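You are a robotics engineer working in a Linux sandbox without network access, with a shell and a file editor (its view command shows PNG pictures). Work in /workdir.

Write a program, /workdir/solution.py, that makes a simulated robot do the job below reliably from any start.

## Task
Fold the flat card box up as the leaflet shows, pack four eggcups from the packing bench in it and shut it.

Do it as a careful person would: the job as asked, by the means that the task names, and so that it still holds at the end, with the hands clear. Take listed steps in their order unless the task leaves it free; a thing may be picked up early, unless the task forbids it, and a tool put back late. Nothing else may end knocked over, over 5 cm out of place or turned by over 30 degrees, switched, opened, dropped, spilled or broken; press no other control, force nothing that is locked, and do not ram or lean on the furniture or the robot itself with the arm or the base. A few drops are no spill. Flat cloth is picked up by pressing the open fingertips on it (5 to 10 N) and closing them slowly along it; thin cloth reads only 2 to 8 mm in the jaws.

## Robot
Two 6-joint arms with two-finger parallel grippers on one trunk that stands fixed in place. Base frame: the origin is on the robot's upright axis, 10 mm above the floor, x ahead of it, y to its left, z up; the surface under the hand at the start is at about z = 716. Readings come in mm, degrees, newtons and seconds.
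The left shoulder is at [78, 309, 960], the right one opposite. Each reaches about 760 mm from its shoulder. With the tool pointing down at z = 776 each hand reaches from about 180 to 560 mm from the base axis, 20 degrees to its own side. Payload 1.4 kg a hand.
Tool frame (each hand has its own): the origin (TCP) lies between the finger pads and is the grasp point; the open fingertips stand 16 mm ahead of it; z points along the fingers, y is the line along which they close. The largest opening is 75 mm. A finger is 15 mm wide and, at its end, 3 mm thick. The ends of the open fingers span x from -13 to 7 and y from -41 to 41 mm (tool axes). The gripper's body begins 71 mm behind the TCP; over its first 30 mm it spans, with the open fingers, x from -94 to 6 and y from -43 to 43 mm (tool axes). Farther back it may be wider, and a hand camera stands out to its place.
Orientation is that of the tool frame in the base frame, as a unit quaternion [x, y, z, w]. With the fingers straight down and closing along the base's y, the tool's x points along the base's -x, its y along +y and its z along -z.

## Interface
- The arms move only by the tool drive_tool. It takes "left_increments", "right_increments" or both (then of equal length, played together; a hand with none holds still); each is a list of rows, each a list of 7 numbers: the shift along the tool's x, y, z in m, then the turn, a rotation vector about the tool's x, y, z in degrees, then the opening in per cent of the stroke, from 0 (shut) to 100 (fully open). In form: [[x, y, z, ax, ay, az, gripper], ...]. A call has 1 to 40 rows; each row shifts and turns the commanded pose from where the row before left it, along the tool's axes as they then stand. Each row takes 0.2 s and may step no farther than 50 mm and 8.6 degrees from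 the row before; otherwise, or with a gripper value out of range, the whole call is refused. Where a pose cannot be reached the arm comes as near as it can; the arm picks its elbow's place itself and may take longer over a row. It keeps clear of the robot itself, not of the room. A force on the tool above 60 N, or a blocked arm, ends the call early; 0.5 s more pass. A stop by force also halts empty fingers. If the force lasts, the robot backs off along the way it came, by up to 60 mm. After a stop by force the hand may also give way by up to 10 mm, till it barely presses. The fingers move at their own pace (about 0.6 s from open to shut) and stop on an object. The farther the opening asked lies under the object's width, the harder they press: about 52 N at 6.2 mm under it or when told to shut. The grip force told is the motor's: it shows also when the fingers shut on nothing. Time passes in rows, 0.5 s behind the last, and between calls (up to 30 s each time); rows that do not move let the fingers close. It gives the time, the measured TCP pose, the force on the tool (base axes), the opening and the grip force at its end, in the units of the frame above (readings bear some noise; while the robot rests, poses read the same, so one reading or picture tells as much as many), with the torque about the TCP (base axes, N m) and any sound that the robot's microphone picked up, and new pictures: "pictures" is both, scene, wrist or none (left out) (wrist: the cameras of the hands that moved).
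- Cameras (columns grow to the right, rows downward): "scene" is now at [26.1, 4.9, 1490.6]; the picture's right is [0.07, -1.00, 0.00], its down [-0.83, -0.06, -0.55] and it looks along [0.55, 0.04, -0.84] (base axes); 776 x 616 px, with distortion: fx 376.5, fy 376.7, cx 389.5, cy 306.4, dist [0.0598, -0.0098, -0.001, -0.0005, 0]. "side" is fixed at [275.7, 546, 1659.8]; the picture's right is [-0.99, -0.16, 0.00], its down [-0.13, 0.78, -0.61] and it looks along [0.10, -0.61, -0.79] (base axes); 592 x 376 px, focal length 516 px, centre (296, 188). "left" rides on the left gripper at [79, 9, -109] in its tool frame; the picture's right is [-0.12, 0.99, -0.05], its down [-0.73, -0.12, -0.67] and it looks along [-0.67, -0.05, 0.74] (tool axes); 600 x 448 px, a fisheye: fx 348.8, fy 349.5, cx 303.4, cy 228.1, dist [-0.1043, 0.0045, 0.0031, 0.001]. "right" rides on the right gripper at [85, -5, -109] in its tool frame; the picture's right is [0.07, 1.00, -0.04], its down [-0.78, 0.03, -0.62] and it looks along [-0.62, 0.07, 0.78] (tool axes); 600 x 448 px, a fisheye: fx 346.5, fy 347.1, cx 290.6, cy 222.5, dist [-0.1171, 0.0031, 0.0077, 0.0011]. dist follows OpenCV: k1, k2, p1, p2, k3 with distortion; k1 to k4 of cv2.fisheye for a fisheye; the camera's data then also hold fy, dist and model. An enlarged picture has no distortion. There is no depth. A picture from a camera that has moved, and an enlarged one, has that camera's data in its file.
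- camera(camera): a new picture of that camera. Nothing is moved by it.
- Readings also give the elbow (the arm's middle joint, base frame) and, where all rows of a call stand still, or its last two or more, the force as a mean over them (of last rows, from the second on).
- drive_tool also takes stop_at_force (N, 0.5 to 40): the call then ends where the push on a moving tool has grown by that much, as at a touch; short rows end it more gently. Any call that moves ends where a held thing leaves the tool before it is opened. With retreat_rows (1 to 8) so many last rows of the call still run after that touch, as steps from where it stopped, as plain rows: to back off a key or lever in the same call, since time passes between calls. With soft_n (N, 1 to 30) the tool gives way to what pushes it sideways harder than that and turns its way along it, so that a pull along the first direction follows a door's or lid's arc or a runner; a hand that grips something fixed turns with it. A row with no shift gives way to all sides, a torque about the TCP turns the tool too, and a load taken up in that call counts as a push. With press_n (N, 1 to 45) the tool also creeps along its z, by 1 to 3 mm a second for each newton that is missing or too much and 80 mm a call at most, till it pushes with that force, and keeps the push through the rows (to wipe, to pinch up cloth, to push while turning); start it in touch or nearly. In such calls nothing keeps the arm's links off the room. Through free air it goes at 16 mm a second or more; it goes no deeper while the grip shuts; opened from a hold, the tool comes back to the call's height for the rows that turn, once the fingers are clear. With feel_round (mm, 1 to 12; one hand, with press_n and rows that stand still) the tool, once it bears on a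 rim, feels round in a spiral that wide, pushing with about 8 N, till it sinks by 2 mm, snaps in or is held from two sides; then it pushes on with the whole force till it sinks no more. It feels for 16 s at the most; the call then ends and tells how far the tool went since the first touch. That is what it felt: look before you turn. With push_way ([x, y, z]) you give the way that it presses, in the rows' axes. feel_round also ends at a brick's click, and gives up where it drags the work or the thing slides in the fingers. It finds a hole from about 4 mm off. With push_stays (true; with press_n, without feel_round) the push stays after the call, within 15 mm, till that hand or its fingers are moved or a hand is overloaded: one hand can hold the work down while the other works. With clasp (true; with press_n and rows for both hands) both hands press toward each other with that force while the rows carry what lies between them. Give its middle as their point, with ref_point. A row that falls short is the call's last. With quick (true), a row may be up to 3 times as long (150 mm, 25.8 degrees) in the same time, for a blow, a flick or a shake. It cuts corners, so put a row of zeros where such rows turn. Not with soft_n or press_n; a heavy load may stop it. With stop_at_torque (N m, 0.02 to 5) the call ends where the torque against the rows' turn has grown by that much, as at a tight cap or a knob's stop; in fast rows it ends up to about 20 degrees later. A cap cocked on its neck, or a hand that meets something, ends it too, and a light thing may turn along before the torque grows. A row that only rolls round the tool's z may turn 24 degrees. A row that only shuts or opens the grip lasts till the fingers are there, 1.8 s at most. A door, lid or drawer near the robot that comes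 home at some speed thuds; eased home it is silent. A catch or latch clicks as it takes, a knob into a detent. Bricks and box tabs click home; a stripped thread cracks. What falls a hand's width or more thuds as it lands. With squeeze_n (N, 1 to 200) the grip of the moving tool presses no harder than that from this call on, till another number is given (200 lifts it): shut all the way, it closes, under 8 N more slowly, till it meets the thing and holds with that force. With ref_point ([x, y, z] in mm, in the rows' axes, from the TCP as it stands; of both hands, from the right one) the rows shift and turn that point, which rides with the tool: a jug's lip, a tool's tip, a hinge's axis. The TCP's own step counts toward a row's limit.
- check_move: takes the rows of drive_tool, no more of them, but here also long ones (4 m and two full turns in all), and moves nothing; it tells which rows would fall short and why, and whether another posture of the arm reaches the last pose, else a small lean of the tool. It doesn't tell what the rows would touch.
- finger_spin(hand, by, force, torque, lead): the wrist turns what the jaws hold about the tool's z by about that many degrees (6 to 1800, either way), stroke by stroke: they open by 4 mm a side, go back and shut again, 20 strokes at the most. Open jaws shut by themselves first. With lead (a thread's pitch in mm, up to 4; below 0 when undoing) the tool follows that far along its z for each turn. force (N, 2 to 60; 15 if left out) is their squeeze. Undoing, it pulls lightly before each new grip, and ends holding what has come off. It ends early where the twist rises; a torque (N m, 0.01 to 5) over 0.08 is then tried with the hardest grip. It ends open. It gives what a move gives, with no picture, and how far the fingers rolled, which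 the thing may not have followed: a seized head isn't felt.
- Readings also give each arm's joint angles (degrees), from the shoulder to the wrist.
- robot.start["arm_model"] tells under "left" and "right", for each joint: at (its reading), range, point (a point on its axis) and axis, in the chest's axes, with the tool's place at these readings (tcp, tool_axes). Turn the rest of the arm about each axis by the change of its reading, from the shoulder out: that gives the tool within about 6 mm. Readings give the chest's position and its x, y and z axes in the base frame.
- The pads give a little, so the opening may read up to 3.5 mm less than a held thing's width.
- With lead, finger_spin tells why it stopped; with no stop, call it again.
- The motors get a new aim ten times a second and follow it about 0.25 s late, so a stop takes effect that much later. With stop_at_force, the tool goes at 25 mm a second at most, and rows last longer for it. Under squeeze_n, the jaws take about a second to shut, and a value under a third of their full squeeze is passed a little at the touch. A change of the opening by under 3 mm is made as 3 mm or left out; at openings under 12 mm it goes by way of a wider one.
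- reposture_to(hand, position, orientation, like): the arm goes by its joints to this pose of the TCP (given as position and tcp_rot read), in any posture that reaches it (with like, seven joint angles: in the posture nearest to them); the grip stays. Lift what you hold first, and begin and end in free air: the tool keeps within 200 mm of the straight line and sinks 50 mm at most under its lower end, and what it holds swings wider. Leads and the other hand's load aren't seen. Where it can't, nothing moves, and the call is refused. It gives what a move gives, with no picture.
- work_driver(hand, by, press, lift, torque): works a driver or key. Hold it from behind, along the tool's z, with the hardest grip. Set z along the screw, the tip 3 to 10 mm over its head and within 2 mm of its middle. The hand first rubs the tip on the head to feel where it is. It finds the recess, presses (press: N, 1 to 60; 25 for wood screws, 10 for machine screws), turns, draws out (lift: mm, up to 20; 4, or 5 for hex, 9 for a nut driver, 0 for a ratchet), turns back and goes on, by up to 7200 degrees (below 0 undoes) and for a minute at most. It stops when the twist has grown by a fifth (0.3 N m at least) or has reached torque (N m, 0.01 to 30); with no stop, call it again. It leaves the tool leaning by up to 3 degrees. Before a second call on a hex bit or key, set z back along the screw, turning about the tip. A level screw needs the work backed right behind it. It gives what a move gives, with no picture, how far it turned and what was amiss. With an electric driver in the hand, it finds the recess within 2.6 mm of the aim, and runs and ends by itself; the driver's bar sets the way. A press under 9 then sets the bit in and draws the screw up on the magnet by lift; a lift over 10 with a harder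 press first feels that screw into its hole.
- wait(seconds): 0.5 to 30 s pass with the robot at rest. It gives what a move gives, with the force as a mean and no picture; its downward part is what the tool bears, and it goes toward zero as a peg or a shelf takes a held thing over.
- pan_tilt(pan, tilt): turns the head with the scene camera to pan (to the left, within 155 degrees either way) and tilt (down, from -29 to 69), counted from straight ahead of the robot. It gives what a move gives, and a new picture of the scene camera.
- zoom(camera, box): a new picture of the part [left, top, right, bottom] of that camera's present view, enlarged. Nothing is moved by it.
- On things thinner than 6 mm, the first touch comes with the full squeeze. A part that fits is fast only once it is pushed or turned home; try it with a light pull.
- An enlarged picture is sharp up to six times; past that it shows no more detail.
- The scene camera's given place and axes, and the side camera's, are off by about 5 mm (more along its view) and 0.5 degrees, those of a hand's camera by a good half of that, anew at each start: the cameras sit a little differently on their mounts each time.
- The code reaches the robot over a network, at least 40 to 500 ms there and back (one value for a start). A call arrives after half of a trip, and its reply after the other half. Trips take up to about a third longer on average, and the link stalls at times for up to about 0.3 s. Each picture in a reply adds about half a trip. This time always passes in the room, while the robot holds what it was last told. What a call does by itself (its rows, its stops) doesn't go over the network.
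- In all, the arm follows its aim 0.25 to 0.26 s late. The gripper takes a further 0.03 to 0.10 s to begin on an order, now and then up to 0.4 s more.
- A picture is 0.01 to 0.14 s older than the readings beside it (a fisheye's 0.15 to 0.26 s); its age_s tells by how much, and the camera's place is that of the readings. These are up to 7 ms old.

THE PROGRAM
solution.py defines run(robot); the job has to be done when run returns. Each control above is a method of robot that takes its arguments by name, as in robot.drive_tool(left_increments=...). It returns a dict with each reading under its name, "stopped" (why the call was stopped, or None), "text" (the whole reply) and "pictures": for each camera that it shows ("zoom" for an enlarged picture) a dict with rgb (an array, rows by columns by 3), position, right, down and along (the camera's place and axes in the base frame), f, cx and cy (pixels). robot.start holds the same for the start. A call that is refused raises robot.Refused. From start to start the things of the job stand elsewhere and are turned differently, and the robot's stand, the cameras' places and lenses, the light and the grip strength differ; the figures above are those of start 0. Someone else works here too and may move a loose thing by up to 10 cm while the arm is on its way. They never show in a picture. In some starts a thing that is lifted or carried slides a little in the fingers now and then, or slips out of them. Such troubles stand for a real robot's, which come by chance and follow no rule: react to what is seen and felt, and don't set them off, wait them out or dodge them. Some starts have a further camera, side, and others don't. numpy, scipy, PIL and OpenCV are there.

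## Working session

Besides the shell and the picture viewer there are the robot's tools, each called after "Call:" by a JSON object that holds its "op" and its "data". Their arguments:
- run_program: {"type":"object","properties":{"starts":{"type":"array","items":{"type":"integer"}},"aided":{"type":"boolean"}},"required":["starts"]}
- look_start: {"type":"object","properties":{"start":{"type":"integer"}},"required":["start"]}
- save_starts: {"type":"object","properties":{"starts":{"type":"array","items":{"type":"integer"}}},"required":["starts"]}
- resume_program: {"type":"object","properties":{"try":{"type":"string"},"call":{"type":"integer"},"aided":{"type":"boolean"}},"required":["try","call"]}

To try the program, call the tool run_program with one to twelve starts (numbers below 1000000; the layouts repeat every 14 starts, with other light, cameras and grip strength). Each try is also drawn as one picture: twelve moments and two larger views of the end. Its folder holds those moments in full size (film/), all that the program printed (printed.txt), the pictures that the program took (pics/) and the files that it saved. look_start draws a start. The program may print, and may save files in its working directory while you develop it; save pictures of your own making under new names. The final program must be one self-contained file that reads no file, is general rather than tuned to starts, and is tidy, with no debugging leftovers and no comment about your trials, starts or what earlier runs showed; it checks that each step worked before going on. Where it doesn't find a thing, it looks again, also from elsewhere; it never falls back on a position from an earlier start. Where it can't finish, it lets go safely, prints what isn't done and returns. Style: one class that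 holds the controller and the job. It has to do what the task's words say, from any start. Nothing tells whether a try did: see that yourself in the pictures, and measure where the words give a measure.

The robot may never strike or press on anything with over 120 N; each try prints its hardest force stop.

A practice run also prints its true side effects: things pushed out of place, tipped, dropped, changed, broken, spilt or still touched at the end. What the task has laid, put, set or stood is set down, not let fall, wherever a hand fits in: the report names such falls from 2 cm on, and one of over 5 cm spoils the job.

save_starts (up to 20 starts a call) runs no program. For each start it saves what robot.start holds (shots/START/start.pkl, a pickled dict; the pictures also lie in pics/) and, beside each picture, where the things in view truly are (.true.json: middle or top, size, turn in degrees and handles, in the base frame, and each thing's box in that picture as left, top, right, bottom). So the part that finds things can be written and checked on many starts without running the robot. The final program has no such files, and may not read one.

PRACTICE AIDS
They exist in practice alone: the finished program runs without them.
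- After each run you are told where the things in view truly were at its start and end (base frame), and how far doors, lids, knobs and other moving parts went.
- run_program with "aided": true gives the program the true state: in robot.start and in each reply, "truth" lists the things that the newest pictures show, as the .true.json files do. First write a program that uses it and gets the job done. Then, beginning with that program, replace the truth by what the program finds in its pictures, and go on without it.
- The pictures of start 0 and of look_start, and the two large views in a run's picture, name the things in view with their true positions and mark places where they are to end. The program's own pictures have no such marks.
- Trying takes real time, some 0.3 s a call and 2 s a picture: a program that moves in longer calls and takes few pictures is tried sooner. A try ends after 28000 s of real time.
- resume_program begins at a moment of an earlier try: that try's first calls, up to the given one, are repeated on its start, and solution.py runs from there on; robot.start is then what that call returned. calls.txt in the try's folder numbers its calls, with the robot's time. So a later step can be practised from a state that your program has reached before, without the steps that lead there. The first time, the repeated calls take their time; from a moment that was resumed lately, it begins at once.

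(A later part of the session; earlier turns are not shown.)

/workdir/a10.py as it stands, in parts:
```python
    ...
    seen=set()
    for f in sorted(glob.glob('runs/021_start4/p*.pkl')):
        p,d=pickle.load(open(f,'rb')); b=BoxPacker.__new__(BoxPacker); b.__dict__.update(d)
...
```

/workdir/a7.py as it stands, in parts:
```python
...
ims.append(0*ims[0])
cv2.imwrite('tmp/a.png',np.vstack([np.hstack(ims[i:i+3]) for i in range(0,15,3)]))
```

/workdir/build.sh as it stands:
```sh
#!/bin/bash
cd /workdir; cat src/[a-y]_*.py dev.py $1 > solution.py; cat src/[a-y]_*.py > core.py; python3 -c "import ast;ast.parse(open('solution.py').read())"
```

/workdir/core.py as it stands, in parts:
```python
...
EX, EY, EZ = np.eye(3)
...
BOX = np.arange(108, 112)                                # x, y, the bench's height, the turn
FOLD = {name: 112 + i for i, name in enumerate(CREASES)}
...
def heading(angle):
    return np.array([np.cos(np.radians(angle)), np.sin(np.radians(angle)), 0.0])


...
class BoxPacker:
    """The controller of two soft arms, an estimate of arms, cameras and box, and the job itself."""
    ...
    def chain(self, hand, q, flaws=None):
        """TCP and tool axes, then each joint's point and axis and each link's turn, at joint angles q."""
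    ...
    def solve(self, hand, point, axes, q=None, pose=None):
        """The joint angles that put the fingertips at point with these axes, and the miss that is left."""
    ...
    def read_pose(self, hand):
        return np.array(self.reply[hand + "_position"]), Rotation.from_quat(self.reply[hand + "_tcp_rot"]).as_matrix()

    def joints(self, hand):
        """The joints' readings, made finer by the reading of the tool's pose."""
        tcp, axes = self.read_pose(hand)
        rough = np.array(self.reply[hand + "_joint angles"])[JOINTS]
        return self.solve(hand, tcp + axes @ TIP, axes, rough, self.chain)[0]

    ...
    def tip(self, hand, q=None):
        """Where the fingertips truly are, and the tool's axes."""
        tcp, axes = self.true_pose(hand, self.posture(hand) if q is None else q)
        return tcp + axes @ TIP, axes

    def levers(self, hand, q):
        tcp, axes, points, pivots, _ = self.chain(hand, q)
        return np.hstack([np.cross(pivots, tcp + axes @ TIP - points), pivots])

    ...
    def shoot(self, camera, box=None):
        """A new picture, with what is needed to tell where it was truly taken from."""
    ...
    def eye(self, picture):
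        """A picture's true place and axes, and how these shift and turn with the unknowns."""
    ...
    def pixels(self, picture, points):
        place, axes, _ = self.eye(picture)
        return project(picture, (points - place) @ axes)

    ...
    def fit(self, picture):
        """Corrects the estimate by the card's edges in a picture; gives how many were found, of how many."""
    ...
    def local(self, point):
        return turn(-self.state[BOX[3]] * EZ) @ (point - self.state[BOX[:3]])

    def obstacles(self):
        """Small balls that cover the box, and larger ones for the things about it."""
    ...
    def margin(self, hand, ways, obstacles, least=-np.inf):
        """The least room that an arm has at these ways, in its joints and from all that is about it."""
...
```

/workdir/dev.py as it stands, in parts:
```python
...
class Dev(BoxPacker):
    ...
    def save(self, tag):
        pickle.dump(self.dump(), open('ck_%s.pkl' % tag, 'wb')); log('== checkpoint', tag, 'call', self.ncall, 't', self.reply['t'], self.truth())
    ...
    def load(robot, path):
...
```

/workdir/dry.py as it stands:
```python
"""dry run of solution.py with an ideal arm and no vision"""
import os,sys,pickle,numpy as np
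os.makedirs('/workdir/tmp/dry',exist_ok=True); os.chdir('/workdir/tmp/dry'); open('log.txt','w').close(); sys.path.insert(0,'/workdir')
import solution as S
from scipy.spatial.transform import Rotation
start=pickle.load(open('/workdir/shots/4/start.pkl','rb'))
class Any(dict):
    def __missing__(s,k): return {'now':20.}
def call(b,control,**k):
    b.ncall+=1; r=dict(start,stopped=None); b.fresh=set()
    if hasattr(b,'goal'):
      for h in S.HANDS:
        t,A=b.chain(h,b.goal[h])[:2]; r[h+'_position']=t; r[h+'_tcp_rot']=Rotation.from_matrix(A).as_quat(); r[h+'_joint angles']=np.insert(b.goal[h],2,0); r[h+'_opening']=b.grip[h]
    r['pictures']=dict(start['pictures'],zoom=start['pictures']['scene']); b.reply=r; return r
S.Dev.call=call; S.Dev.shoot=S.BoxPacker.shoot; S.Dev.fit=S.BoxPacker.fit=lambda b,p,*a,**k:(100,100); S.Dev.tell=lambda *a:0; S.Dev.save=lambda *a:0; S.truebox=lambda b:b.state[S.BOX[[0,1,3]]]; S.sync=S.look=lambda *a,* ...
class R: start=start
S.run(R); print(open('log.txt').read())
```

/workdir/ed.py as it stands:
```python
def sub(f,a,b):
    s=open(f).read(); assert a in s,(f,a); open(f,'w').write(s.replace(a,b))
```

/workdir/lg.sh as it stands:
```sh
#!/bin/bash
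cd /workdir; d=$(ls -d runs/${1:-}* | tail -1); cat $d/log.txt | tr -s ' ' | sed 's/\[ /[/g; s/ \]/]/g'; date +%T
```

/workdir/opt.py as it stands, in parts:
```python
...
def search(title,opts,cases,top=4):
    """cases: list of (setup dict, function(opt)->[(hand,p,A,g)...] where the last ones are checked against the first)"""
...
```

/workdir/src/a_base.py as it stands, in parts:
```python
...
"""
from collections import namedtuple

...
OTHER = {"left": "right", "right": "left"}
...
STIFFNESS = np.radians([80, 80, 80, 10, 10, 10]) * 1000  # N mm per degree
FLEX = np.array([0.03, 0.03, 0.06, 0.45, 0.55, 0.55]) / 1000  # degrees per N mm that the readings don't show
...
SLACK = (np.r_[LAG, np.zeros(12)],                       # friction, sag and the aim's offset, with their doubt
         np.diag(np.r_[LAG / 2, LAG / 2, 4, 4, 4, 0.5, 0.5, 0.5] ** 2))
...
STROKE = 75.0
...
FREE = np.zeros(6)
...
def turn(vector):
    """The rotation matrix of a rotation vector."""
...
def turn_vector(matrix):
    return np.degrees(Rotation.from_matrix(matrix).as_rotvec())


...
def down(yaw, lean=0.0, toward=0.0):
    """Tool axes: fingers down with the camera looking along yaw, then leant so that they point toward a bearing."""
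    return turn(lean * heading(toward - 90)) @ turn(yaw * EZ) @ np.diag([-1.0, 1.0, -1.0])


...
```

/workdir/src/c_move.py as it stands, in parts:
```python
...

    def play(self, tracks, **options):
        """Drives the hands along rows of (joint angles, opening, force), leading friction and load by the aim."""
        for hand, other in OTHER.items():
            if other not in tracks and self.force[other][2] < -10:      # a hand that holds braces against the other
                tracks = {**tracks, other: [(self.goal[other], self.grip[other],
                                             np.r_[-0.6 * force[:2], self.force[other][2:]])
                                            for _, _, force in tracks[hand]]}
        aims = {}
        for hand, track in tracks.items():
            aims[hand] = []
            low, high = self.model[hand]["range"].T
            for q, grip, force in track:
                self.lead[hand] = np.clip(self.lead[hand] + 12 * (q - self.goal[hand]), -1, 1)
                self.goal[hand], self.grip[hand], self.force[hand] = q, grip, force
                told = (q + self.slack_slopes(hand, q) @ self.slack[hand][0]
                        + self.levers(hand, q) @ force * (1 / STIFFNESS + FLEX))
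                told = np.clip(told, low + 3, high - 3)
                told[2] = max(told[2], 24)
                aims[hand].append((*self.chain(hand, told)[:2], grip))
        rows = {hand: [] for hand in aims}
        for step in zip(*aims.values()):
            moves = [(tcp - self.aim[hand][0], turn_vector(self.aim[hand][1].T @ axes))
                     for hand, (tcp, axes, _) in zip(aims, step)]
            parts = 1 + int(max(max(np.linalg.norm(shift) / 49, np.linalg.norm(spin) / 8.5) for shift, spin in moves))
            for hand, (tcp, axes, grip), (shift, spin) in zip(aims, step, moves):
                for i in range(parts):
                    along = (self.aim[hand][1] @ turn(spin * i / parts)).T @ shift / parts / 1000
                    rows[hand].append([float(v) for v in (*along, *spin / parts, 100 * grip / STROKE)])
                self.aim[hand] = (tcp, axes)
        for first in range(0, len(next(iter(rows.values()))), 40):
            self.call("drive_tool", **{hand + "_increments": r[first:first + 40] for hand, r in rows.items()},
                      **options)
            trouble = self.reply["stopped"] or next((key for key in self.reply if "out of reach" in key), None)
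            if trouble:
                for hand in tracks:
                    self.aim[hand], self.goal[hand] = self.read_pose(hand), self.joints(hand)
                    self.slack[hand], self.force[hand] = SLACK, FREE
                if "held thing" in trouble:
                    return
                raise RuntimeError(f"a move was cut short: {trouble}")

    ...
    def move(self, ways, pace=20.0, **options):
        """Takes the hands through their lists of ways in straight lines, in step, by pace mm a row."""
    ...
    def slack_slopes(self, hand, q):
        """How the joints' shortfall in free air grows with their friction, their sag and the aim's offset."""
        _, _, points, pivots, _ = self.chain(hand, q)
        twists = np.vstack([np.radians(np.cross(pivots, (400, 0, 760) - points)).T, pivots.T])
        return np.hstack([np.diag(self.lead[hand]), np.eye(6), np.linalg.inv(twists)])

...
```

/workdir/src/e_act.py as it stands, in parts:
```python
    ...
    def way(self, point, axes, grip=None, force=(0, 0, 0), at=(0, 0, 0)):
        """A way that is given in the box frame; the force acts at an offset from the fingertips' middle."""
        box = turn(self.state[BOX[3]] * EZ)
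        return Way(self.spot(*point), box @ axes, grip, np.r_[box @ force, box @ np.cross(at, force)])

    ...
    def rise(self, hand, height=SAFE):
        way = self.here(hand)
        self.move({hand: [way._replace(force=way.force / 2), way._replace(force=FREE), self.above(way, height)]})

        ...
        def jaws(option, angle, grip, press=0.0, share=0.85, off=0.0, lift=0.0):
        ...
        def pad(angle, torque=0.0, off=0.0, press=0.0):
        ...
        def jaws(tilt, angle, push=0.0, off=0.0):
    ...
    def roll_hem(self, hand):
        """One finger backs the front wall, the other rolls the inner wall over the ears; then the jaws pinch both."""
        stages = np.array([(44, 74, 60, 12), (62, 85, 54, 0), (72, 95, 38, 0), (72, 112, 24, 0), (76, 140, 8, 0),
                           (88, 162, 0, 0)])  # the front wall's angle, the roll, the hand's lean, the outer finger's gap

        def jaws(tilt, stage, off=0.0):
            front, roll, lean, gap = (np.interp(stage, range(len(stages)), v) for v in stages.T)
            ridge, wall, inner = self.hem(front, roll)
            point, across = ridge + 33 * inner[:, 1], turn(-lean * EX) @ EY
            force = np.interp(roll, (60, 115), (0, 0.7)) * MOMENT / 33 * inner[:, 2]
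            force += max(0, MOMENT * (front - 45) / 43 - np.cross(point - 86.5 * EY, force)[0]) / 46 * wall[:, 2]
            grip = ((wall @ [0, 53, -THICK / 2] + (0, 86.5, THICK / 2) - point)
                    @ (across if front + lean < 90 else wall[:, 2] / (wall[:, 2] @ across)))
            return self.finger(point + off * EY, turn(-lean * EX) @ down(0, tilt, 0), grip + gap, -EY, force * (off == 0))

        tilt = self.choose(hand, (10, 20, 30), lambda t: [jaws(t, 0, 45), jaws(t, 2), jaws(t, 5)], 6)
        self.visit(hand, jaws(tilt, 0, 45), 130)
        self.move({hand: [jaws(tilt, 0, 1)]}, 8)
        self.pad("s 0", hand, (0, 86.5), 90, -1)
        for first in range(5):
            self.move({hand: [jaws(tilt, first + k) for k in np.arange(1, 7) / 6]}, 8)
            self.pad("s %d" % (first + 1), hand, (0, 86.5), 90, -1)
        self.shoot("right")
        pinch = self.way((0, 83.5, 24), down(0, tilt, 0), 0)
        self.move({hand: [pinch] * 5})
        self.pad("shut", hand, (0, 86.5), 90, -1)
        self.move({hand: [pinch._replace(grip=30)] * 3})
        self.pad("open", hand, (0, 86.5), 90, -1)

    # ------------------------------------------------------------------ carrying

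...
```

```bash
cd /workdir && python3 - <<'E'
from ed import sub
s=open('src/c_move.py').read()
i=s.index('    def play(');j=s.index('    def call(')
new='''    def play(self, tracks, **options):
        """Drives the hands along steps of (joint angles, opening, force), leading friction and load by the aim."""
        for hand, other in OTHER.items():
            if other not in tracks and self.force[other][2] < -10:      # a hand that holds braces against the other
                tracks = {**tracks, other: [(self.goal[other], self.grip[other],
                                             np.r_[-0.6 * force[:2], self.force[other][2:]])
                                            for _, _, force in tracks[hand]]}
        rows = [(i, row) for i, step in enumerate(zip(*tracks.values())) for row in self.rows(dict(zip(tracks, step)))]
        for first in range(0, len(rows), 40):
            self.call("drive_tool", **options,
                      **{hand + "_increments": [row[hand] for _, row in rows[first:first + 40]] for hand in tracks})
            trouble = self.reply["stopped"] or next((key for key in self.reply if "out of reach" in key), None)
            if trouble:
                for hand in tracks:
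                    self.aim[hand], self.goal[hand], self.force[hand] = self.read_pose(hand), self.joints(hand), FREE
                    self.slack[hand] = (self.slack[hand][0] * np.repeat((1, 1, 0), 6), SLACK[1] / 4)
                if "held thing" not in trouble:
                    raise RuntimeError(f"a move was cut short: {trouble}")
                done = rows[min(first + int(re.search(r"\\d+", trouble)[0]), len(rows)) - 1][0]
                return self.play({hand: track[done + 1:] or track[-1:] for hand, track in tracks.items()}, **options)

    def rows(self, step):
        """The robot's rows that take the hands on to a step."""
        moves = {}
        for hand, (q, grip, force) in step.items():
            self.lead[hand] = np.clip(self.lead[hand] + 12 * (q - self.goal[hand]), -1, 1)
            self.goal[hand], self.grip[hand], self.force[hand] = q, grip, force
            told = (q + self.slack_slopes(hand, q) @ self.slack[hand][0]
                    + self.levers(hand, q) @ force * (1 / STIFFNESS + FLEX))
            told = np.clip(told, *(self.model[hand]["range"] + (3, -3)).T)
            told[2] = max(told[2], 24)
            (start, was), self.aim[hand] = self.aim[hand], self.chain(hand, told)[:2]
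            moves[hand] = (was.T @ (self.aim[hand][0] - start), turn_vector(was.T @ self.aim[hand][1]))
        parts = 1 + int(np.max(np.linalg.norm(list(moves.values()), axis=2) / (49, 8.5)))
        return [{hand: np.r_[shift @ turn(spin * i / parts) / parts / 1000, spin / parts,
                             100 * self.grip[hand] / STROKE].tolist() for hand, (shift, spin) in moves.items()}
                for i in range(parts)]

'''
open('src/c_move.py','w').write(s[:i]+new+s[j:])
sub('src/a_base.py','from collections','import re\nfrom collections')
sub('src/e_act.py','''        for first in range(5):
            self.move({hand: [jaws(tilt, first + k) for k in np.arange(1, 7) / 6]}, 8)
            self.pad("s %d" % (first + 1), hand, (0, 86.5), 90, -1)
        self.shoot("right")
        pinch = self.way((0, 83.5, 24), down(0, tilt, 0), 0)
''','''        self.move({hand: [jaws(tilt, k) for k in np.arange(1, 25) / 6]}, 8)
        self.pad("s 4", hand, (0, 86.5), 90, -1)
        self.move({hand: [self.way((0, 91 - grip / 2, z), down(0, tilt, 0), grip, (0, 0, -press))
                          for z, grip, press in ((35, 30, 6), (25, 30, 8), (15, 27, 8), (10, 24, 6), (10, 21, 3), (10, 18, 0))]}, 4)
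        self.pad("low", hand, (0, 86.5), 90, -1)
        pinch = self.way((0, 83.5, 10), down(0, tilt, 0), 0)
''')
E
cat > e5.py <<'E'
def main(robot):
    b=Dev.load(robot,'/workdir/runs/043_start4/ck_d2.pkl')
    b.watch=('front','rim','inner','far side','far front ear','near side','near front ear')
    b.roll_hem('left'); b.save('d3'); b.rise('left'); b.shoot('right')
    b.save('e')
E
./build.sh "e4.py e5.py" && python3 dry.py
```

```text
   choose left 10 room 10 box10
293 s 0 u 27.3 v -0 z 72.6 Fu 0.0 Fv 0.0 Fz 0.0 g 47.4 0 
294 s 4 u -15.4 v 0 z 39.9 Fu -1.2 Fv -0.0 Fz -1.8 g 27.8 0 
295 low u -13.7 v 7 z 8.7 Fu -0.0 Fv -0.0 Fz -0.0 g 18.0 0 
296 shut u -3.2 v 7 z 8.7 Fu -0.0 Fv -0.0 Fz -0.0 g 0.0 0 
297 open u -18.2 v 7 z 8.7 Fu -0.0 Fv -0.0 Fz -0.0 g 30.0 0 
```

Call:
{"op": "resume_program", "data": {"try": "043_start4", "call": 289, "aided": true}}

```text
start 4: the program ran to its end; ended at 691 s after 11 calls; force stops 0; side effects: cup box is still touched; picture: runs/044_start4/film.png
truly, at the start (base frame, mm): flat card box middle [351.0, -161.0, 718.0], turned 171.0 degrees; eggcup middle [532.0, 34.0, 735.0], turned -174.0 degrees; flat card box inside top [351.0, -163.0, 720.0], turned 171.0 degrees; eggcup middle [316.0, 134.0, 735.0], turned 69.0 degrees; eggcup middle [448.0, 103.0, 735.0], turned 138.0 degrees; eggcup middle [262.0, 31.0, 735.0], turned -32.0 degrees; flat card box right side middle [245.0, -144.0, 718.0], turned to -0.0 degrees (shut 90.0, open 0.0); flat card box inner wall middle [377.0, 7.0, 718.0], turned to -0.0 degrees (shut 90.0, open 0.0); flat card box wall top middle [373.0, -22.0, 718.0], turned to -0.0 degrees (shut 90.0, open 0.0); flat card box right back ear middle [228.0, -255.0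, 718.0], turned to 0.0 degrees (shut 90.0, open 0.0); flat card box back wall middle [334.0, -272.0, 718.0], turned to -0.0 degrees (shut 90.0, open 0.0); flat card box right front ear middle [263.0, -33.0, 718.0], turned to -0.0 degrees (shut 90.0, open 0.0); flat card box front wall middle [369.0, -50.0, 718.0], turned to -0.0 degrees (shut 90.0, open 0.0); flat card box left side middle [457.0, -178.0, 718.0], turned to -0.0 degrees (shut 90.0, open 0.0); flat card box left back ear middle [440.0, -288.0, 718.0], turned to 0.0 degrees (shut 90.0, open 0.0); flat card box left front ear middle [474.0, -66.0, 718.0], turned to -0.0 degrees (shut 90.0, open 0.0)
truly, at the end (base frame, mm): flat card box middle [391.0, -20.0, 718.0], turned 178.0 degrees; eggcup middle [470.0, 304.0, 735.0], turned 160.0 degrees; flat card box inside top [391.0, -21.0, 720.0], turned 178.0 degrees; eggcup middle [393.0, 322.0, 735.0], turned 106.0 degrees; eggcup middle [553.0, 268.0, 735.0], turned -147.0 degrees; eggcup middle [305.0, 321.0, 735.0], turned 25.0 degrees; flat card box inner wall middle [395.0, 77.0, 777.0], turned to 70.2 degrees (shut 90.0, open 0.0); flat card box wall top middle [396.0, 99.0, 762.0], turned to 29.1 degrees (shut 90.0, open 0.0); flat card box right back ear middle [334.0, -102.0, 745.0], turned to 86.0 degrees (shut 90.0, open 0.0); flat card box right side middle [309.0, -16.0, 744.0], turned to 88.1 degrees (shut 90.0, open 0.0); flat card box front wall middle [395.0, 83.0, 738.0], turned to 51.9 degrees (shut 90.0, open 0.0); flat card box right front ear middle [341.0, 68.0, 745.0], turned to 85.8 degrees (shut 90.0, open 0.0); flat card box back wall middle [386.0, -132.0, 718.0], turned to 0.0 degrees (shut 90.0, open 0.0); flat card box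 left front ear middle [448.0, 64.0, 745.0], turned to 85.7 degrees (shut 90.0, open 0.0); flat card box left back ear middle [441.0, -107.0, 745.0], turned to 85.6 degrees (shut 90.0, open 0.0); flat card box left side middle [473.0, -23.0, 744.0], turned to 87.8 degrees (shut 90.0, open 0.0)
truly, parts that move: flat card box right side turns from 90 (shut) to 0 (open) degrees: -0 at the start, -0 to 88.1 on the way, 88.1 at the end; flat card box inner wall turns from 90 (shut) to 0 (open) degrees: -0 at the start, -0 to 123.2 on the way, 70.2 at the end; flat card box wall top turns from 90 (shut) to 0 (open) degrees: -0 at the start, -0 to 59 on the way, 29.1 at the end; flat card box right back ear turns from 90 (shut) to 0 (open) degrees: 0 at the start, 0 to 86 on the way, 86 at the end; flat card box back wall turns from 90 (shut) to 0 (open) degrees: -0 at the start, -0 to -0 on the way, 0 at the end; flat card box right front ear turns from 90 (shut) to 0 (open) degrees: -0 at the start, -0 to 90 on the way, 85.8 at the end; flat card box front wall turns from 90 (shut) to 0 (open) degrees: -0 at the start, -0 to 90.5 on the way, 51.9 at the end; flat card box left side turns from 90 (shut) to 0 (open) degrees: -0 at the start, -0 to 87.8 on the way, 87.8 at the end
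```

```bash
cd /workdir && ./lg.sh | sed 's/T\[[^]]*\]//'
```

```text
 choose left 10 room 10 box10
293 s 0 u 27.4 v -0 z 73.2 Fu -0.5 Fv -0.4 Fz -0.5 g 47.7 0  front=52.7 rim=2.4 inner=47.8 FS=85.7 FFE=85.7 NS=87.6 NFE=85.6
294 s 4 u -29.0 v -1 z 49.0 Fu 0.2 Fv -0.7 Fz -5.3 g 29.1 0  front=90.5 rim=12.3 inner=103.3 FS=85.5 FFE=90.3 NS=87.6 NFE=90.0
 >> 295 stopped in row 13 (left hand): the held thing left the tool; the commanded pose is now the measured one
296 low u -17.0 v 3 z 5.0 Fu 0.7 Fv 0.6 Fz 1.9 g 16.6 4  front=90.4 rim=46.2 inner=123.0 FS=87.5 FFE=89.9 NS=88.0 NFE=89.9
297 shut u -9.2 v 3 z 4.9 Fu 0.3 Fv 0.5 Fz 1.2 g 8.5 50  front=90.5 rim=59.0 inner=120.5 FS=87.7 FFE=89.9 NS=88.1 NFE=89.9
298 open u -22.5 v 3 z 5.5 Fu 0.6 Fv 0.3 Fz 0.6 g 30.6 1  front=89.6 rim=46.2 inner=116.6 FS=87.8 FFE=89.5 NS=88.1 NFE=89.6
== checkpoint d3 call 298 t 688.6  front=89.6 rim=46.2 inner=116.6 flap=21.4? FS=87.8 FFE=89.5 FBE=85.6 FW=22.4? NS=88.1 NFE=89.6 NBE=86.0 NW=18.7?
== checkpoint e call 300 t 690.5  front=51.9 rim=29.1 inner=70.2 flap=21.4? FS=87.8 FFE=85.7 FBE=85.6 FW=22.4? NS=88.1 NFE=85.8 NBE=86.0 NW=18.7?
19:31:04
```

```bash
cd /workdir && cat > a12.py <<'E'
import pickle,numpy as np
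from core import *
np.set_printoptions(precision=0,suppress=True,linewidth=200)
def L(p):
    b=BoxPacker.__new__(BoxPacker); b.__dict__.update(pickle.load(open(p,'rb'))); return b
b=L('runs/044_start4/ck_d3.pkl')
for n,v in (('front',90),('rim',60),('inner',120)): b.state[FOLD[n]]=v
for xw in (380,440):
  b.state[BOX[0]]=xw; ob=b.obstacles()
  for xl in (0,35):
    w=b.way((xl,83.5,12),down(0,10,0),10); b.goal['left']=b.solve('left',w.point,w.axes)[0]; b.grip['left']=10
    R=[]
    for x in (-55,-35):
      for lean in (25,35,45,55):
        for tw in (30,60,90):
          for yaw in (-30,0,30,60,90):
            m=b.margin('right',[b.way((x,84,55),down(yaw,lean,tw),0)],ob); R.append((round(m),x,lean,tw,yaw,b.rooms))
    for lean in (25,35,45,55): print(xw,xl,*sorted([r for r in R if r[2]==lean],key=lambda r:-r[0])[:2])
E
python3 a12.py
```

```text
380 0 (-8, -55, 25, 60, -30, array([39., 52., 78., 30., 28., -8.])) (-11, -55, 25, 30, -30, array([ 36.,  51.,  83.,  32.,  16., -11.]))
380 0 (-4, -55, 35, 60, -30, array([39., 59., 74., 31., 20., -4.])) (-9, -55, 35, 60, 30, array([66., 54., 86., 32., 16., -9.]))
380 0 (-1, -55, 45, 60, -30, array([38., 64., 70., 27., 12., -1.])) (-3, -55, 45, 60, 0, array([49., 62., 78., 31.,  6., -3.]))
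380 0 (1, -55, 55, 60, -30, array([37., 68., 64., 18.,  5.,  3.])) (0, -55, 55, 60, 30, array([42., 66., 51., 30., 12.,  1.]))
380 35 (-6, -55, 25, 90, -30, array([43., 47., 73., 26., 44., -6.])) (-6, -35, 25, 60, -30, array([42., 50., 78., 30., 36., -6.]))
380 35 (-1, -35, 35, 60, -30, array([41., 57., 74., 31., 28., -1.])) (-2, -55, 35, 90, -30, array([43., 52., 68., 26., 43., -2.]))
380 35 (2, -55, 45, 90, -30, array([41., 56., 60., 26., 40.,  2.])) (2, -35, 45, 60, -30, array([40., 62., 70., 31., 21.,  3.]))
380 35 (6, -55, 55, 90, -30, array([36., 59., 40., 24., 36.,  6.])) (6, -35, 55, 60, -30, array([39., 66., 64., 19., 15.,  7.]))
440 0 (-8, -55, 25, 60, -30, array([46., 44., 78., 30., 54., -8.])) (-12, -55, 25, 90, -30, array([ 49.,  37.,  73.,  26.,  71., -12.]))
440 0 (-4, -55, 35, 60, -30, array([45., 51., 74., 31., 47., -4.])) (-9, -55, 35, 90, -30, array([49., 43., 68., 26., 69., -9.]))
440 0 (-1, -55, 45, 60, -30, array([44., 57., 69., 27., 40., -1.])) (-3, -55, 45, 60, 0, array([64., 55., 78., 31., 36., -3.]))
440 0 (3, -55, 55, 60, -30, array([42., 61., 64., 19., 35.,  3.])) (0, -55, 55, 60, 0, array([54., 60., 71., 24., 33.,  0.]))
440 35 (-5, -55, 25, 90, -30, array([49., 37., 73., 26., 71., -5.])) (-7, -35, 25, 60, -30, array([48., 41., 78., 30., 64., -7.]))
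440 35 (-1, -35, 35, 60, -30, array([47., 49., 74., 31., 57., -1.])) (-2, -55, 35, 90, -30, array([49., 43., 68., 26., 69., -2.]))
440 35 (2, -35, 45, 60, -30, array([46., 55., 70., 31., 50.,  2.])) (1, -55, 45, 90, -30, array([47., 47., 60., 26., 67.,  1.]))
440 35 (6, -55, 55, 60, -30, array([42., 61., 64., 19., 35.,  6.])) (6, -35, 55, 60, -30, array([43., 59., 64., 19., 45.,  6.]))
```

```bash
cd /workdir && python3 - <<'E'
from ed import sub
s=open('src/e_act.py').read()
i=s.index('        self.move({hand: [self.way((0, 91 - grip / 2, z)');j=s.index('    # ------------------------------------------------------------------ carrying')
new='''
        def pinch(z, grip, press, lean=0.0):
            way = self.way((0, min(83.5, 91 - grip / 2), z), turn(lean * EX) @ down(0, tilt, 0), grip, (0, 0, -press))
            return way._replace(force=way.force + np.r_[0, 0, 0, 1300 * min(1, lean / 8) * heading(self.state[BOX[3]])])

        self.move({hand: [pinch(*step) for step in ((38, 30, 5), (32, 30, 6), (28, 27, 6), (27, 23, 4), (27, 19, 3))]}, 4)
        self.pad("low", hand, (0, 86.5), 90, -1)
        self.move({hand: [pinch(27, 0, 3)] * 4})
        self.pad("shut", hand, (0, 86.5), 90, -1)
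        for lean in (6, 12, 18):
            self.move({hand: [pinch(27, 0, 15, lean)]}, 2)
            self.pad("lean %d %.1f" % (lean, np.degrees(self.tip(hand)[1][1, 2])), hand, (0, 86.5), 90, -1)
        self.move({hand: [pinch(27, 0, 10, 4)] + [pinch(27, 30, 0)] * 3})
        self.pad("open", hand, (0, 86.5), 90, -1)

'''
open('src/e_act.py','w').write(s[:i]+new+s[j:])
E
./build.sh "e4.py e5.py" && python3 dry.py | tail -3
```

```text
299 lean 18 16.5 u -4.5 v 6 z 27.8 Fu 0.3 Fv -0.1 Fz -15.5 g 0.0 0 
300 open u -25.6 v 7 z 25.7 Fu -0.0 Fv -0.0 Fz -0.0 g 30.0 0 
```

Call:
{"op": "resume_program", "data": {"try": "043_start4", "call": 289, "aided": true}}

```text
start 4: the program ran to its end; ended at 693 s after 13 calls; force stops 0; side effects: cup box is still touched; picture: runs/045_start4/film.png
truly, at the start (base frame, mm): flat card box middle [351.0, -161.0, 718.0], turned 171.0 degrees; eggcup middle [532.0, 34.0, 735.0], turned -174.0 degrees; flat card box inside top [351.0, -163.0, 720.0], turned 171.0 degrees; eggcup middle [316.0, 134.0, 735.0], turned 69.0 degrees; eggcup middle [448.0, 103.0, 735.0], turned 138.0 degrees; eggcup middle [262.0, 31.0, 735.0], turned -32.0 degrees; flat card box right side middle [245.0, -144.0, 718.0], turned to -0.0 degrees (shut 90.0, open 0.0); flat card box inner wall middle [377.0, 7.0, 718.0], turned to -0.0 degrees (shut 90.0, open 0.0); flat card box wall top middle [373.0, -22.0, 718.0], turned to -0.0 degrees (shut 90.0, open 0.0); flat card box right back ear middle [228.0, -255.0, 718.0], turned to 0.0 degrees (shut 90.0, open 0.0); flat card box back wall middle [334.0, -272.0, 718.0], turned to -0.0 degrees (shut 90.0, open 0.0); flat card box right front ear middle [263.0, -33.0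, 718.0], turned to -0.0 degrees (shut 90.0, open 0.0); flat card box front wall middle [369.0, -50.0, 718.0], turned to -0.0 degrees (shut 90.0, open 0.0); flat card box left side middle [457.0, -178.0, 718.0], turned to -0.0 degrees (shut 90.0, open 0.0); flat card box left back ear middle [440.0, -288.0, 718.0], turned to 0.0 degrees (shut 90.0, open 0.0); flat card box left front ear middle [474.0, -66.0, 718.0], turned to -0.0 degrees (shut 90.0, open 0.0)
truly, at the end (base frame, mm): flat card box middle [391.0, -19.0, 718.0], turned 178.0 degrees; eggcup middle [470.0, 304.0, 735.0], turned 160.0 degrees; flat card box inside top [391.0, -21.0, 720.0], turned 178.0 degrees; eggcup middle [393.0, 322.0, 735.0], turned 106.0 degrees; eggcup middle [553.0, 268.0, 735.0], turned -147.0 degrees; eggcup middle [305.0, 321.0, 735.0], turned 25.0 degrees; flat card box inner wall middle [395.0, 75.0, 773.0], turned to 68.8 degrees (shut 90.0, open 0.0); flat card box wall top middle [396.0, 99.0, 762.0], turned to 39.9 degrees (shut 90.0, open 0.0); flat card box right back ear middle [334.0, -102.0, 744.0], turned to 86.0 degrees (shut 90.0, open 0.0); flat card box right side middle [309.0, -15.0, 744.0], turned to 88.6 degrees (shut 90.0, open 0.0); flat card box front wall middle [396.0, 83.0, 738.0], turned to 52.1 degrees (shut 90.0, open 0.0); flat card box right front ear middle [342.0, 68.0, 744.0], turned to 86.3 degrees (shut 90.0, open 0.0); flat card box back wall middle [387.0, -131.0, 718.0], turned to 0.0 degrees (shut 90.0, open 0.0); flat card box left front ear middle [448.0, 64.0, 745.0], turned to 85.7 degrees (shut 90.0, open 0.0); flat card box left back ear middle [442.0, -106.0, 745.0], turned to 85.6 degrees (shut 90.0, open 0.0); flat card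 box left side middle [474.0, -22.0, 744.0], turned to 87.9 degrees (shut 90.0, open 0.0)
truly, parts that move: flat card box right side turns from 90 (shut) to 0 (open) degrees: -0 at the start, -0 to 88.6 on the way, 88.6 at the end; flat card box inner wall turns from 90 (shut) to 0 (open) degrees: -0 at the start, -0 to 126.8 on the way, 68.8 at the end; flat card box wall top turns from 90 (shut) to 0 (open) degrees: -0 at the start, -0 to 76.8 on the way, 39.9 at the end; flat card box right back ear turns from 90 (shut) to 0 (open) degrees: 0 at the start, 0 to 86 on the way, 86 at the end; flat card box back wall turns from 90 (shut) to 0 (open) degrees: -0 at the start, -0 to -0 on the way, 0 at the end; flat card box right front ear turns from 90 (shut) to 0 (open) degrees: -0 at the start, -0 to 90 on the way, 86.3 at the end; flat card box front wall turns from 90 (shut) to 0 (open) degrees: -0 at the start, -0 to 90.6 on the way, 52.1 at the end; flat card box left side turns from 90 (shut) to 0 (open) degrees: -0 at the start, -0 to 88.6 on the way, 87.9 at the end
```

```bash
cd /workdir && ./lg.sh | sed 's/T\[[^]]*\]//'
```

```text
 choose left 10 room 10 box10
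293 s 0 u 27.0 v 1 z 72.6 Fu 0.2 Fv 0.2 Fz -0.1 g 47.7 0  front=53.3 rim=2.4 inner=47.8 FS=85.7 FFE=85.7 NS=87.6 NFE=85.6
294 s 4 u -28.9 v -1 z 49.0 Fu 0.2 Fv -0.8 Fz -5.3 g 29.1 0  front=90.5 rim=12.1 inner=103.3 FS=85.5 FFE=90.3 NS=87.6 NFE=90.0
295 low u -19.5 v 0 z 24.8 Fu 0.5 Fv 0.7 Fz -2.2 g 19.6 8  front=90.4 rim=30.9 inner=126.8 FS=87.2 FFE=89.9 NS=87.7 NFE=89.9
296 shut u -8.5 v 1 z 24.7 Fu -0.0 Fv 0.5 Fz -3.4 g 8.2 40  front=90.6 rim=57.5 inner=121.8 FS=87.6 FFE=90.0 NS=88.0 NFE=90.0
297 lean 6 4.3 u -10.2 v 2 z 25.3 Fu 0.3 Fv 0.2 Fz -14.5 g 9.4 46  front=90.5 rim=63.2 inner=116.5 FS=87.9 FFE=90.0 NS=88.0 NFE=90.0
298 lean 12 10.7 u -9.7 v 2 z 24.1 Fu -0.0 Fv 0.1 Fz -14.4 g 12.7 50  front=90.5 rim=75.1 inner=105.2 FS=88.5 FFE=90.0 NS=88.5 NFE=90.0
299 lean 18 16.2 u -9.2 v 2 z 22.6 Fu -0.7 Fv 0.2 Fz -12.4 g 15.6 50  front=90.5 rim=76.8 inner=103.6 FS=88.6 FFE=90.0 NS=88.6 NFE=90.0
300 open u -27.8 v 9 z 21.7 Fu 0.6 Fv -0.4 Fz 0.7 g 29.6 1  front=87.4 rim=53.6 inner=97.2 FS=88.5 FFE=89.4 NS=88.6 NFE=89.4
== checkpoint d3 call 300 t 690.6  front=87.4 rim=53.6 inner=97.2 flap=21.4? FS=88.5 FFE=89.4 FBE=85.6 FW=22.4? NS=88.6 NFE=89.4 NBE=86.0 NW=18.7?
== checkpoint e call 302 t 692.3  front=52.1 rim=39.9 inner=68.8 flap=21.4? FS=87.9 FFE=85.7 FBE=85.6 FW=22.4? NS=88.6 NFE=86.3 NBE=86.0 NW=18.7?
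19:42:31
```

```bash
cd /workdir && cat > a13.py <<'E'
import pickle,glob,numpy as np,cv2
from core import *
np.set_printoptions(precision=1,suppress=True,linewidth=200)
out=[]
for f in sorted(glob.glob('runs/021_start4/p*.pkl')):
    p,d=pickle.load(open(f,'rb'))
    if p['camera']=='scene' or 'dist' not in p or p.get('dist') is None: continue
    b=BoxPacker.__new__(BoxPacker); b.__dict__.update(d); p['rgb']=cv2.imdecode(p['rgb'],1)
    pl=b.eye(p)[0]; l=b.local(pl)
    X,Y=np.meshgrid(np.arange(-90,90,.25),np.arange(65,100,.25))
    P=np.stack([X,Y,3+0*X],-1)@turn(b.state[BOX[3]]*EZ).T+b.state[BOX[:3]]
    u=b.pixels(p,P)
    if ((u>0)&(u<(600,448))).all(-1).mean()<.9 or np.linalg.norm(l-(0,80,0))>280: continue
    if not b.fit(p)[0]: continue
    P=np.stack([X,Y,3+0*X],-1)@turn(b.state[BOX[3]]*EZ).T+b.state[BOX[:3]]; u=b.pixels(p,P).astype(np.float32)
    im=cv2.remap(p['rgb'],u[...,0],u[...,1],cv2.INTER_CUBIC)[...,::-1].copy()
    for y in (75,80,85): im[int((y-65)*4),::12]=(0,0,255)
    cv2.putText(im,str(l.round()),(260,130),0,.45,(255,255,255)); out.append(im)
print(len(out)); cv2.imwrite('tmp/a.png',np.vstack(out[:5]))
E
python3 a13.py; python3 - <<'E'
import json,glob,numpy as np,collections
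D=collections.defaultdict(list)
for f in glob.glob('/workdir/shots/*/pics/000_scene.true.json'):
    T={t['name'][14:]:t for t in json.load(open(f))['things'] if t['name'].startswith('flat')}
    if '' not in T or 'front wall' not in T: continue
    th=np.radians(T['']['yaw']-180); Y=np.array([-np.sin(th),np.cos(th)])
    for n in ('front wall','wall top','inner wall'):
        if n in T:
            for k in ('centre','pivot'): D[n,k].append((np.array(T[n][k][:2])-T['']['centre'][:2])@Y)
for k,v in D.items(): print(k,len(v),np.mean(v).round(2),np.std(v).round(2))
E
```

```text
14
('front wall', 'centre') 20 112.54 0.33
('front wall', 'pivot') 20 86.91 0.33
('wall top', 'centre') 19 141.17 0.38
('wall top', 'pivot') 19 137.84 0.37
('inner wall', 'centre') 19 169.89 0.37
('inner wall', 'pivot') 19 144.48 0.4
```

View /workdir/tmp/a.png

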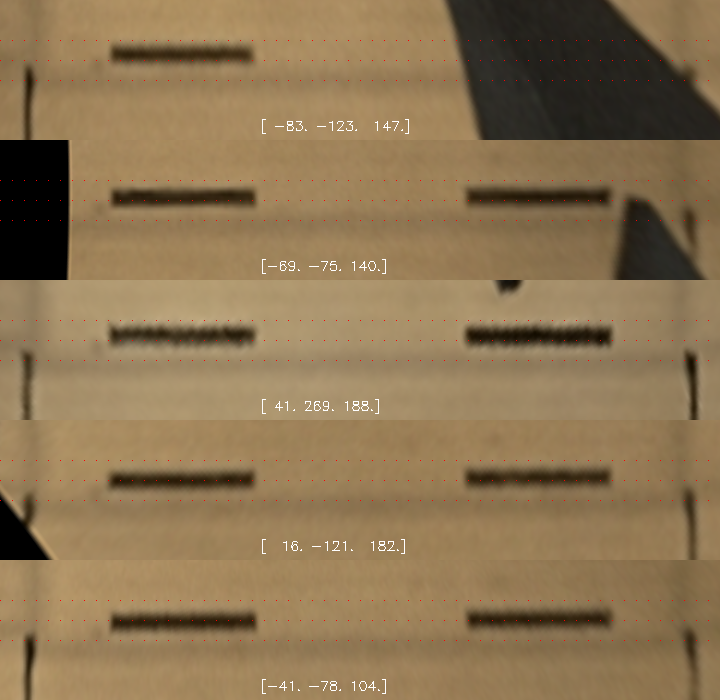

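```bash
cd /workdir && cat > e5.py <<'E'
def main(robot):
    b=Dev.load(robot,'/workdir/runs/044_start4/ck_d3.pkl'); self=b; hand='left'; tilt=10
    b.watch=('front','rim','inner','far front ear')
    def pinch(z, grip, press, lean=0.0, tq=0):
        way = self.way((0, min(83.5, 91 - grip / 2), z), turn(lean * EX) @ down(0, tilt, 0), grip, (0, 0, -press))
        return way._replace(force=way.force + np.r_[0, 0, 0, tq * min(1, lean / 8) * heading(self.state[BOX[3]])])
    def say(t):
        a=np.cumsum([b.T[n]['now'] for n in ('front','rim','inner')]); f=np.array([86.9,1.5])+sum(l*heading(x)[:2] for l,x in zip((51,6.6,50.8),a))
        b.pad(t+' foot %.1f %.1f'%tuple(f),hand,(0,86.5),90,-1)
    for z,sq in ((38,200),(30,25),(30,15)):
        b.move({hand:[pinch(z,30,-4),pinch(z,30,0),pinch(z,20,0)]},6,squeeze_n=sq); say('at')
        b.move({hand:[pinch(z,0,3)]*6}); say('shut')
        for lean in (7,14,21):
            b.move({hand:[pinch(z,0,20,lean,min(sq,50)*(53-z)+200)]},2); say('lean %d'%lean)
        b.move({hand:[pinch(z,30,5,21)]*3+[pinch(z,30,0,0)]}); say('open')
        if b.T['rim']['now']>80: break
    b.save('d3'); b.rise('left'); b.shoot('right')
E
./build.sh "e4.py e5.py" && python3 dry.py | tail -3
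```

```text
   !! gap -2 trunk 90
316 open foot 67.2 8.7 u -25.4 v 7 z 28.7 Fu 0.0 Fv -0.0 Fz -0.0 g 30.0 0 
```

Call:
{"op": "resume_program", "data": {"try": "044_start4", "call": 298, "aided": true}}

```text
start 4: the program ran to its end; ended at 724 s after 20 calls; force stops 0; side effects: cup box is still touched; picture: runs/046_start4/film.png
truly, at the start (base frame, mm): flat card box middle [351.0, -161.0, 718.0], turned 171.0 degrees; eggcup middle [532.0, 34.0, 735.0], turned -174.0 degrees; flat card box inside top [351.0, -163.0, 720.0], turned 171.0 degrees; eggcup middle [316.0, 134.0, 735.0], turned 69.0 degrees; eggcup middle [448.0, 103.0, 735.0], turned 138.0 degrees; eggcup middle [262.0, 31.0, 735.0], turned -32.0 degrees; flat card box right side middle [245.0, -144.0, 718.0], turned to -0.0 degrees (shut 90.0, open 0.0); flat card box inner wall middle [377.0, 7.0, 718.0], turned to -0.0 degrees (shut 90.0, open 0.0); flat card box wall top middle [373.0, -22.0, 718.0], turned to -0.0 degrees (shut 90.0, open 0.0); flat card box right back ear middle [228.0, -255.0, 718.0], turned to 0.0 degrees (shut 90.0, open 0.0); flat card box back wall middle [334.0, -272.0, 718.0], turned to -0.0 degrees (shut 90.0, open 0.0); flat card box right front ear middle [263.0, -33.0, 718.0], turned to -0.0 degrees (shut 90.0, open 0.0); flat card box front wall middle [369.0, -50.0, 718.0], turned to -0.0 degrees (shut 90.0, open 0.0); flat card box left side middle [457.0, -178.0, 718.0], turned to -0.0 degrees (shut 90.0, open 0.0); flat card box left back ear middle [440.0, -288.0, 718.0], turned to 0.0 degrees (shut 90.0, open 0.0); flat card box left front ear middle [474.0, -66.0, 718.0], turned to -0.0 degrees (shut 90.0, open 0.0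)
truly, at the end (base frame, mm): flat card box middle [391.0, -20.0, 718.0], turned 178.0 degrees; eggcup middle [470.0, 304.0, 735.0], turned 160.0 degrees; flat card box inside top [391.0, -22.0, 720.0], turned 178.0 degrees; eggcup middle [393.0, 322.0, 735.0], turned 106.0 degrees; eggcup middle [553.0, 268.0, 735.0], turned -147.0 degrees; eggcup middle [305.0, 321.0, 735.0], turned 25.0 degrees; flat card box wall top middle [395.0, 63.0, 770.0], turned to 75.6 degrees (shut 90.0, open 0.0); flat card box inner wall middle [395.0, 60.0, 746.0], turned to 103.3 degrees (shut 90.0, open 0.0); flat card box front wall middle [395.0, 67.0, 744.0], turned to 89.6 degrees (shut 90.0, open 0.0); flat card box right back ear middle [334.0, -103.0, 744.0], turned to 86.0 degrees (shut 90.0, open 0.0); flat card box right side middle [309.0, -17.0, 744.0], turned to 88.8 degrees (shut 90.0, open 0.0); flat card box right front ear middle [342.0, 65.0, 744.0], turned to 89.6 degrees (shut 90.0, open 0.0); flat card box left front ear middle [447.0, 61.0, 744.0], turned to 89.6 degrees (shut 90.0, open 0.0); flat card box back wall middle [386.0, -132.0, 718.0], turned to 0.0 degrees (shut 90.0, open 0.0); flat card box left back ear middle [441.0, -108.0, 744.0], turned to 85.6 degrees (shut 90.0, open 0.0); flat card box left side middle [473.0, -24.0, 744.0], turned to 88.8 degrees (shut 90.0, open 0.0)
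truly, parts that move: flat card box right side turns from 90 (shut) to 0 (open) degrees: -0 at the start, -0 to 88.8 on the way, 88.8 at the end; flat card box inner wall turns from 90 (shut) to 0 (open) degrees: -0 at the start, -0 to 123.2 on the way, 103.3 at the end; flat card box wall top turns from 90 (shut) to 0 (open) degrees: -0 at the start, -0 to 79.4 on the way, 75.6 at the end; flat card box right back ear turns from 90 (shut) to 0 (open) degrees: 0 at the start, 0 to 86 on the way, 86 at the end; flat card box back wall turns from 90 (shut) to 0 (open) degrees: -0 at the start, -0 to -0 on the way, 0 at the end; flat card box right front ear turns from 90 (shut) to 0 (open) degrees: -0 at the start, -0 to 90 on the way, 89.6 at the end; flat card box front wall turns from 90 (shut) to 0 (open) degrees: -0 at the start, -0 to 90.6 on the way, 89.6 at the end; flat card box left side turns from 90 (shut) to 0 (open) degrees: -0 at the start, -0 to 88.8 on the way, 88.8 at the end
```

```bash
cd /workdir && ./lg.sh | sed 's/T\[[^]]*\]//'
```

```text
299 at foot 59.0 13.4 u -17.3 v 4 z 39.0 Fu -0.0 Fv -0.2 Fz -2.5 g 18.1 3  front=88.5 rim=40.5 inner=111.4 FFE=89.5
300 shut foot 79.4 5.5 u -9.0 v 4 z 38.8 Fu -0.0 Fv -0.2 Fz -5.3 g 8.1 50  front=90.6 rim=54.4 inner=123.2 FFE=90.0
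301 lean 7 foot 80.7 4.7 u -10.3 v 5 z 39.4 Fu 0.4 Fv -0.2 Fz -20.9 g 9.1 50  front=90.5 rim=62.8 inner=116.9 FFE=90.0
302 lean 14 foot 80.7 3.5 u -10.1 v 5 z 38.5 Fu 0.3 Fv -0.4 Fz -21.6 g 11.3 50  front=90.5 rim=73.6 inner=106.6 FFE=90.0
 !! gap 7 trunk 90
303 lean 21 foot 80.7 3.5 u -9.5 v 6 z 37.1 Fu -0.2 Fv -0.3 Fz -19.7 g 13.3 50  front=90.5 rim=73.6 inner=106.6 FFE=90.0
 !! gap -1 trunk 90
304 open foot 52.6 18.0 u -25.7 v 9 z 33.5 Fu 0.1 Fv -0.4 Fz -0.2 g 28.3 1  front=86.6 rim=49.5 inner=94.0 FFE=89.3
305 at foot 63.1 9.8 u -18.2 v 9 z 31.9 Fu 0.4 Fv -0.5 Fz -1.3 g 18.9 2  front=88.5 rim=54.1 inner=104.3 FFE=89.5
306 shut foot 80.7 4.9 u -9.5 v 9 z 31.4 Fu 0.1 Fv -0.6 Fz -5.1 g 8.3 34  front=90.5 rim=60.1 inner=119.4 FFE=90.0
307 lean 7 foot 80.7 4.1 u -10.7 v 10 z 31.8 Fu 0.5 Fv -0.6 Fz -22.3 g 10.1 26  front=90.5 rim=68.2 inner=111.7 FFE=90.0
308 lean 14 foot 80.8 2.9 u -10.3 v 10 z 30.3 Fu 0.2 Fv -0.6 Fz -20.2 g 12.7 29  front=90.5 rim=79.3 inner=101.1 FFE=90.0
 !! gap 6 trunk 90
 >> 309 heard: click, click
309 lean 21 foot 80.8 2.9 u -10.1 v 10 z 28.8 Fu 0.0 Fv -0.7 Fz -20.3 g 16.1 25  front=90.5 rim=79.4 inner=101.0 FFE=90.0
 !! gap -2 trunk 90
 >> 310 the left forearm leant on something, up to 4 N
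310 open foot 79.6 3.2 u -25.7 v 9 z 28.4 Fu 0.2 Fv -0.1 Fz 0.6 g 30.2 0  front=89.6 rim=77.5 inner=101.5 FFE=89.6
311 at foot 79.6 3.2 u -15.9 v 9 z 29.2 Fu 0.1 Fv -0.2 Fz -0.2 g 21.1 0  front=89.6 rim=77.5 inner=101.5 FFE=89.6
312 shut foot 80.8 3.2 u -9.7 v 8 z 27.5 Fu 0.6 Fv -0.1 Fz -1.9 g 8.8 29  front=89.7 rim=77.3 inner=103.1 FFE=89.6
313 lean 7 foot 80.8 3.1 u -10.9 v 9 z 24.4 Fu 0.5 Fv -0.1 Fz -18.4 g 10.9 16  front=90.5 rim=77.3 inner=103.1 FFE=90.0
314 lean 14 foot 80.7 3.1 u -10.9 v 10 z 20.7 Fu -0.0 Fv -0.1 Fz -16.9 g 14.2 19  front=90.5 rim=77.3 inner=103.0 FFE=90.0
 !! gap 6 trunk 90
315 lean 21 foot 80.7 3.1 u -10.3 v 10 z 18.4 Fu -0.9 Fv -0.3 Fz -15.4 g 18.5 19  front=90.5 rim=77.3 inner=103.0 FFE=90.0
 !! gap -2 trunk 90
316 open foot 79.5 3.4 u -25.7 v 7 z 28.5 Fu -0.0 Fv -0.2 Fz -1.1 g 30.4 0  front=89.6 rim=75.6 inner=103.3 FFE=89.6
== checkpoint d3 call 316 t 721.5  front=89.6 rim=75.6 inner=103.3 flap=21.4? FS=88.8 FFE=89.6 FBE=85.6 FW=22.4? NS=88.8 NFE=89.6 NBE=86.0 NW=18.7?
19:47:37
```

```bash
cd /workdir && python3 - <<'E'
from ed import sub
sub('a12.py','b.way((xl,83.5,12)','b.way((xl,83.5,25)')
sub('a12.py','b.way((x,84,55)','b.way((x,76,6)')
sub('a12.py','(25,35,45,55)','(35,45,55)')
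sub('a12.py','(30,60,90):\n','(50,70,90):\n')
sub('a12.py','(-30,0,30,60,90)','(-45,-25,-5,20)')
sub('a12.py','(0,35)','(0,25)')
E
python3 a12.py
```

```text
380 0 (-4, -55, 35, 50, -45, array([21., 62., 24., -3., 16.,  3.])) (-4, -55, 35, 70, -45, array([23., 60., 20., -1., 26., -2.]))
380 0 (0, -55, 45, 90, -25, array([48., 56., 14.,  7., 31.,  1.])) (0, -35, 45, 70, -25, array([47., 60., 19.,  6., 24.,  1.]))
380 0 (5, -35, 55, 70, -25, array([37., 63., 14.,  7., 21.,  9.])) (4, -55, 55, 90, -5, array([50., 57., 14., 19., 26.,  5.]))
380 25 (0, -55, 35, 90, -45, array([26., 55., 17.,  6., 42.,  1.])) (0, -35, 35, 70, -45, array([25., 57., 20.,  7., 36.,  0.]))
380 25 (4, -55, 45, 90, -25, array([48., 56., 14.,  7., 31.,  6.])) (3, -35, 45, 70, -25, array([47., 60., 19.,  6., 24.,  5.]))
380 25 (6, -35, 55, 70, -25, array([37., 63., 14.,  7., 21., 13.])) (5, -55, 55, 90, -5, array([50., 57., 14., 19., 26.,  6.]))
440 0 (-4, -55, 35, 50, -45, array([28., 55., 24., -3., 46.,  3.])) (-4, -55, 35, 70, -45, array([29., 52., 20., -1., 56., -2.]))
440 0 (0, -55, 45, 90, -25, array([54., 46., 14.,  7., 61.,  1.])) (0, -35, 45, 70, -25, array([52., 52., 19.,  6., 54.,  1.]))
440 0 (5, -35, 55, 70, -25, array([49., 55., 14.,  7., 51.,  9.])) (4, -55, 55, 90, -5, array([47., 48., 14., 19., 56.,  5.]))
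440 25 (0, -35, 35, 70, -45, array([31., 49., 20.,  7., 66.,  0.])) (-1, -55, 35, 90, -45, array([32., 45., 17.,  6., 71.,  0.]))
440 25 (4, -55, 45, 90, -25, array([54., 46., 14.,  7., 61.,  6.])) (2, -35, 45, 70, -25, array([52., 52., 19.,  6., 54.,  5.]))
440 25 (6, -35, 55, 70, -25, array([49., 55., 14.,  7., 51., 13.])) (5, -55, 55, 90, -5, array([47., 48., 14., 19., 56.,  6.]))
```

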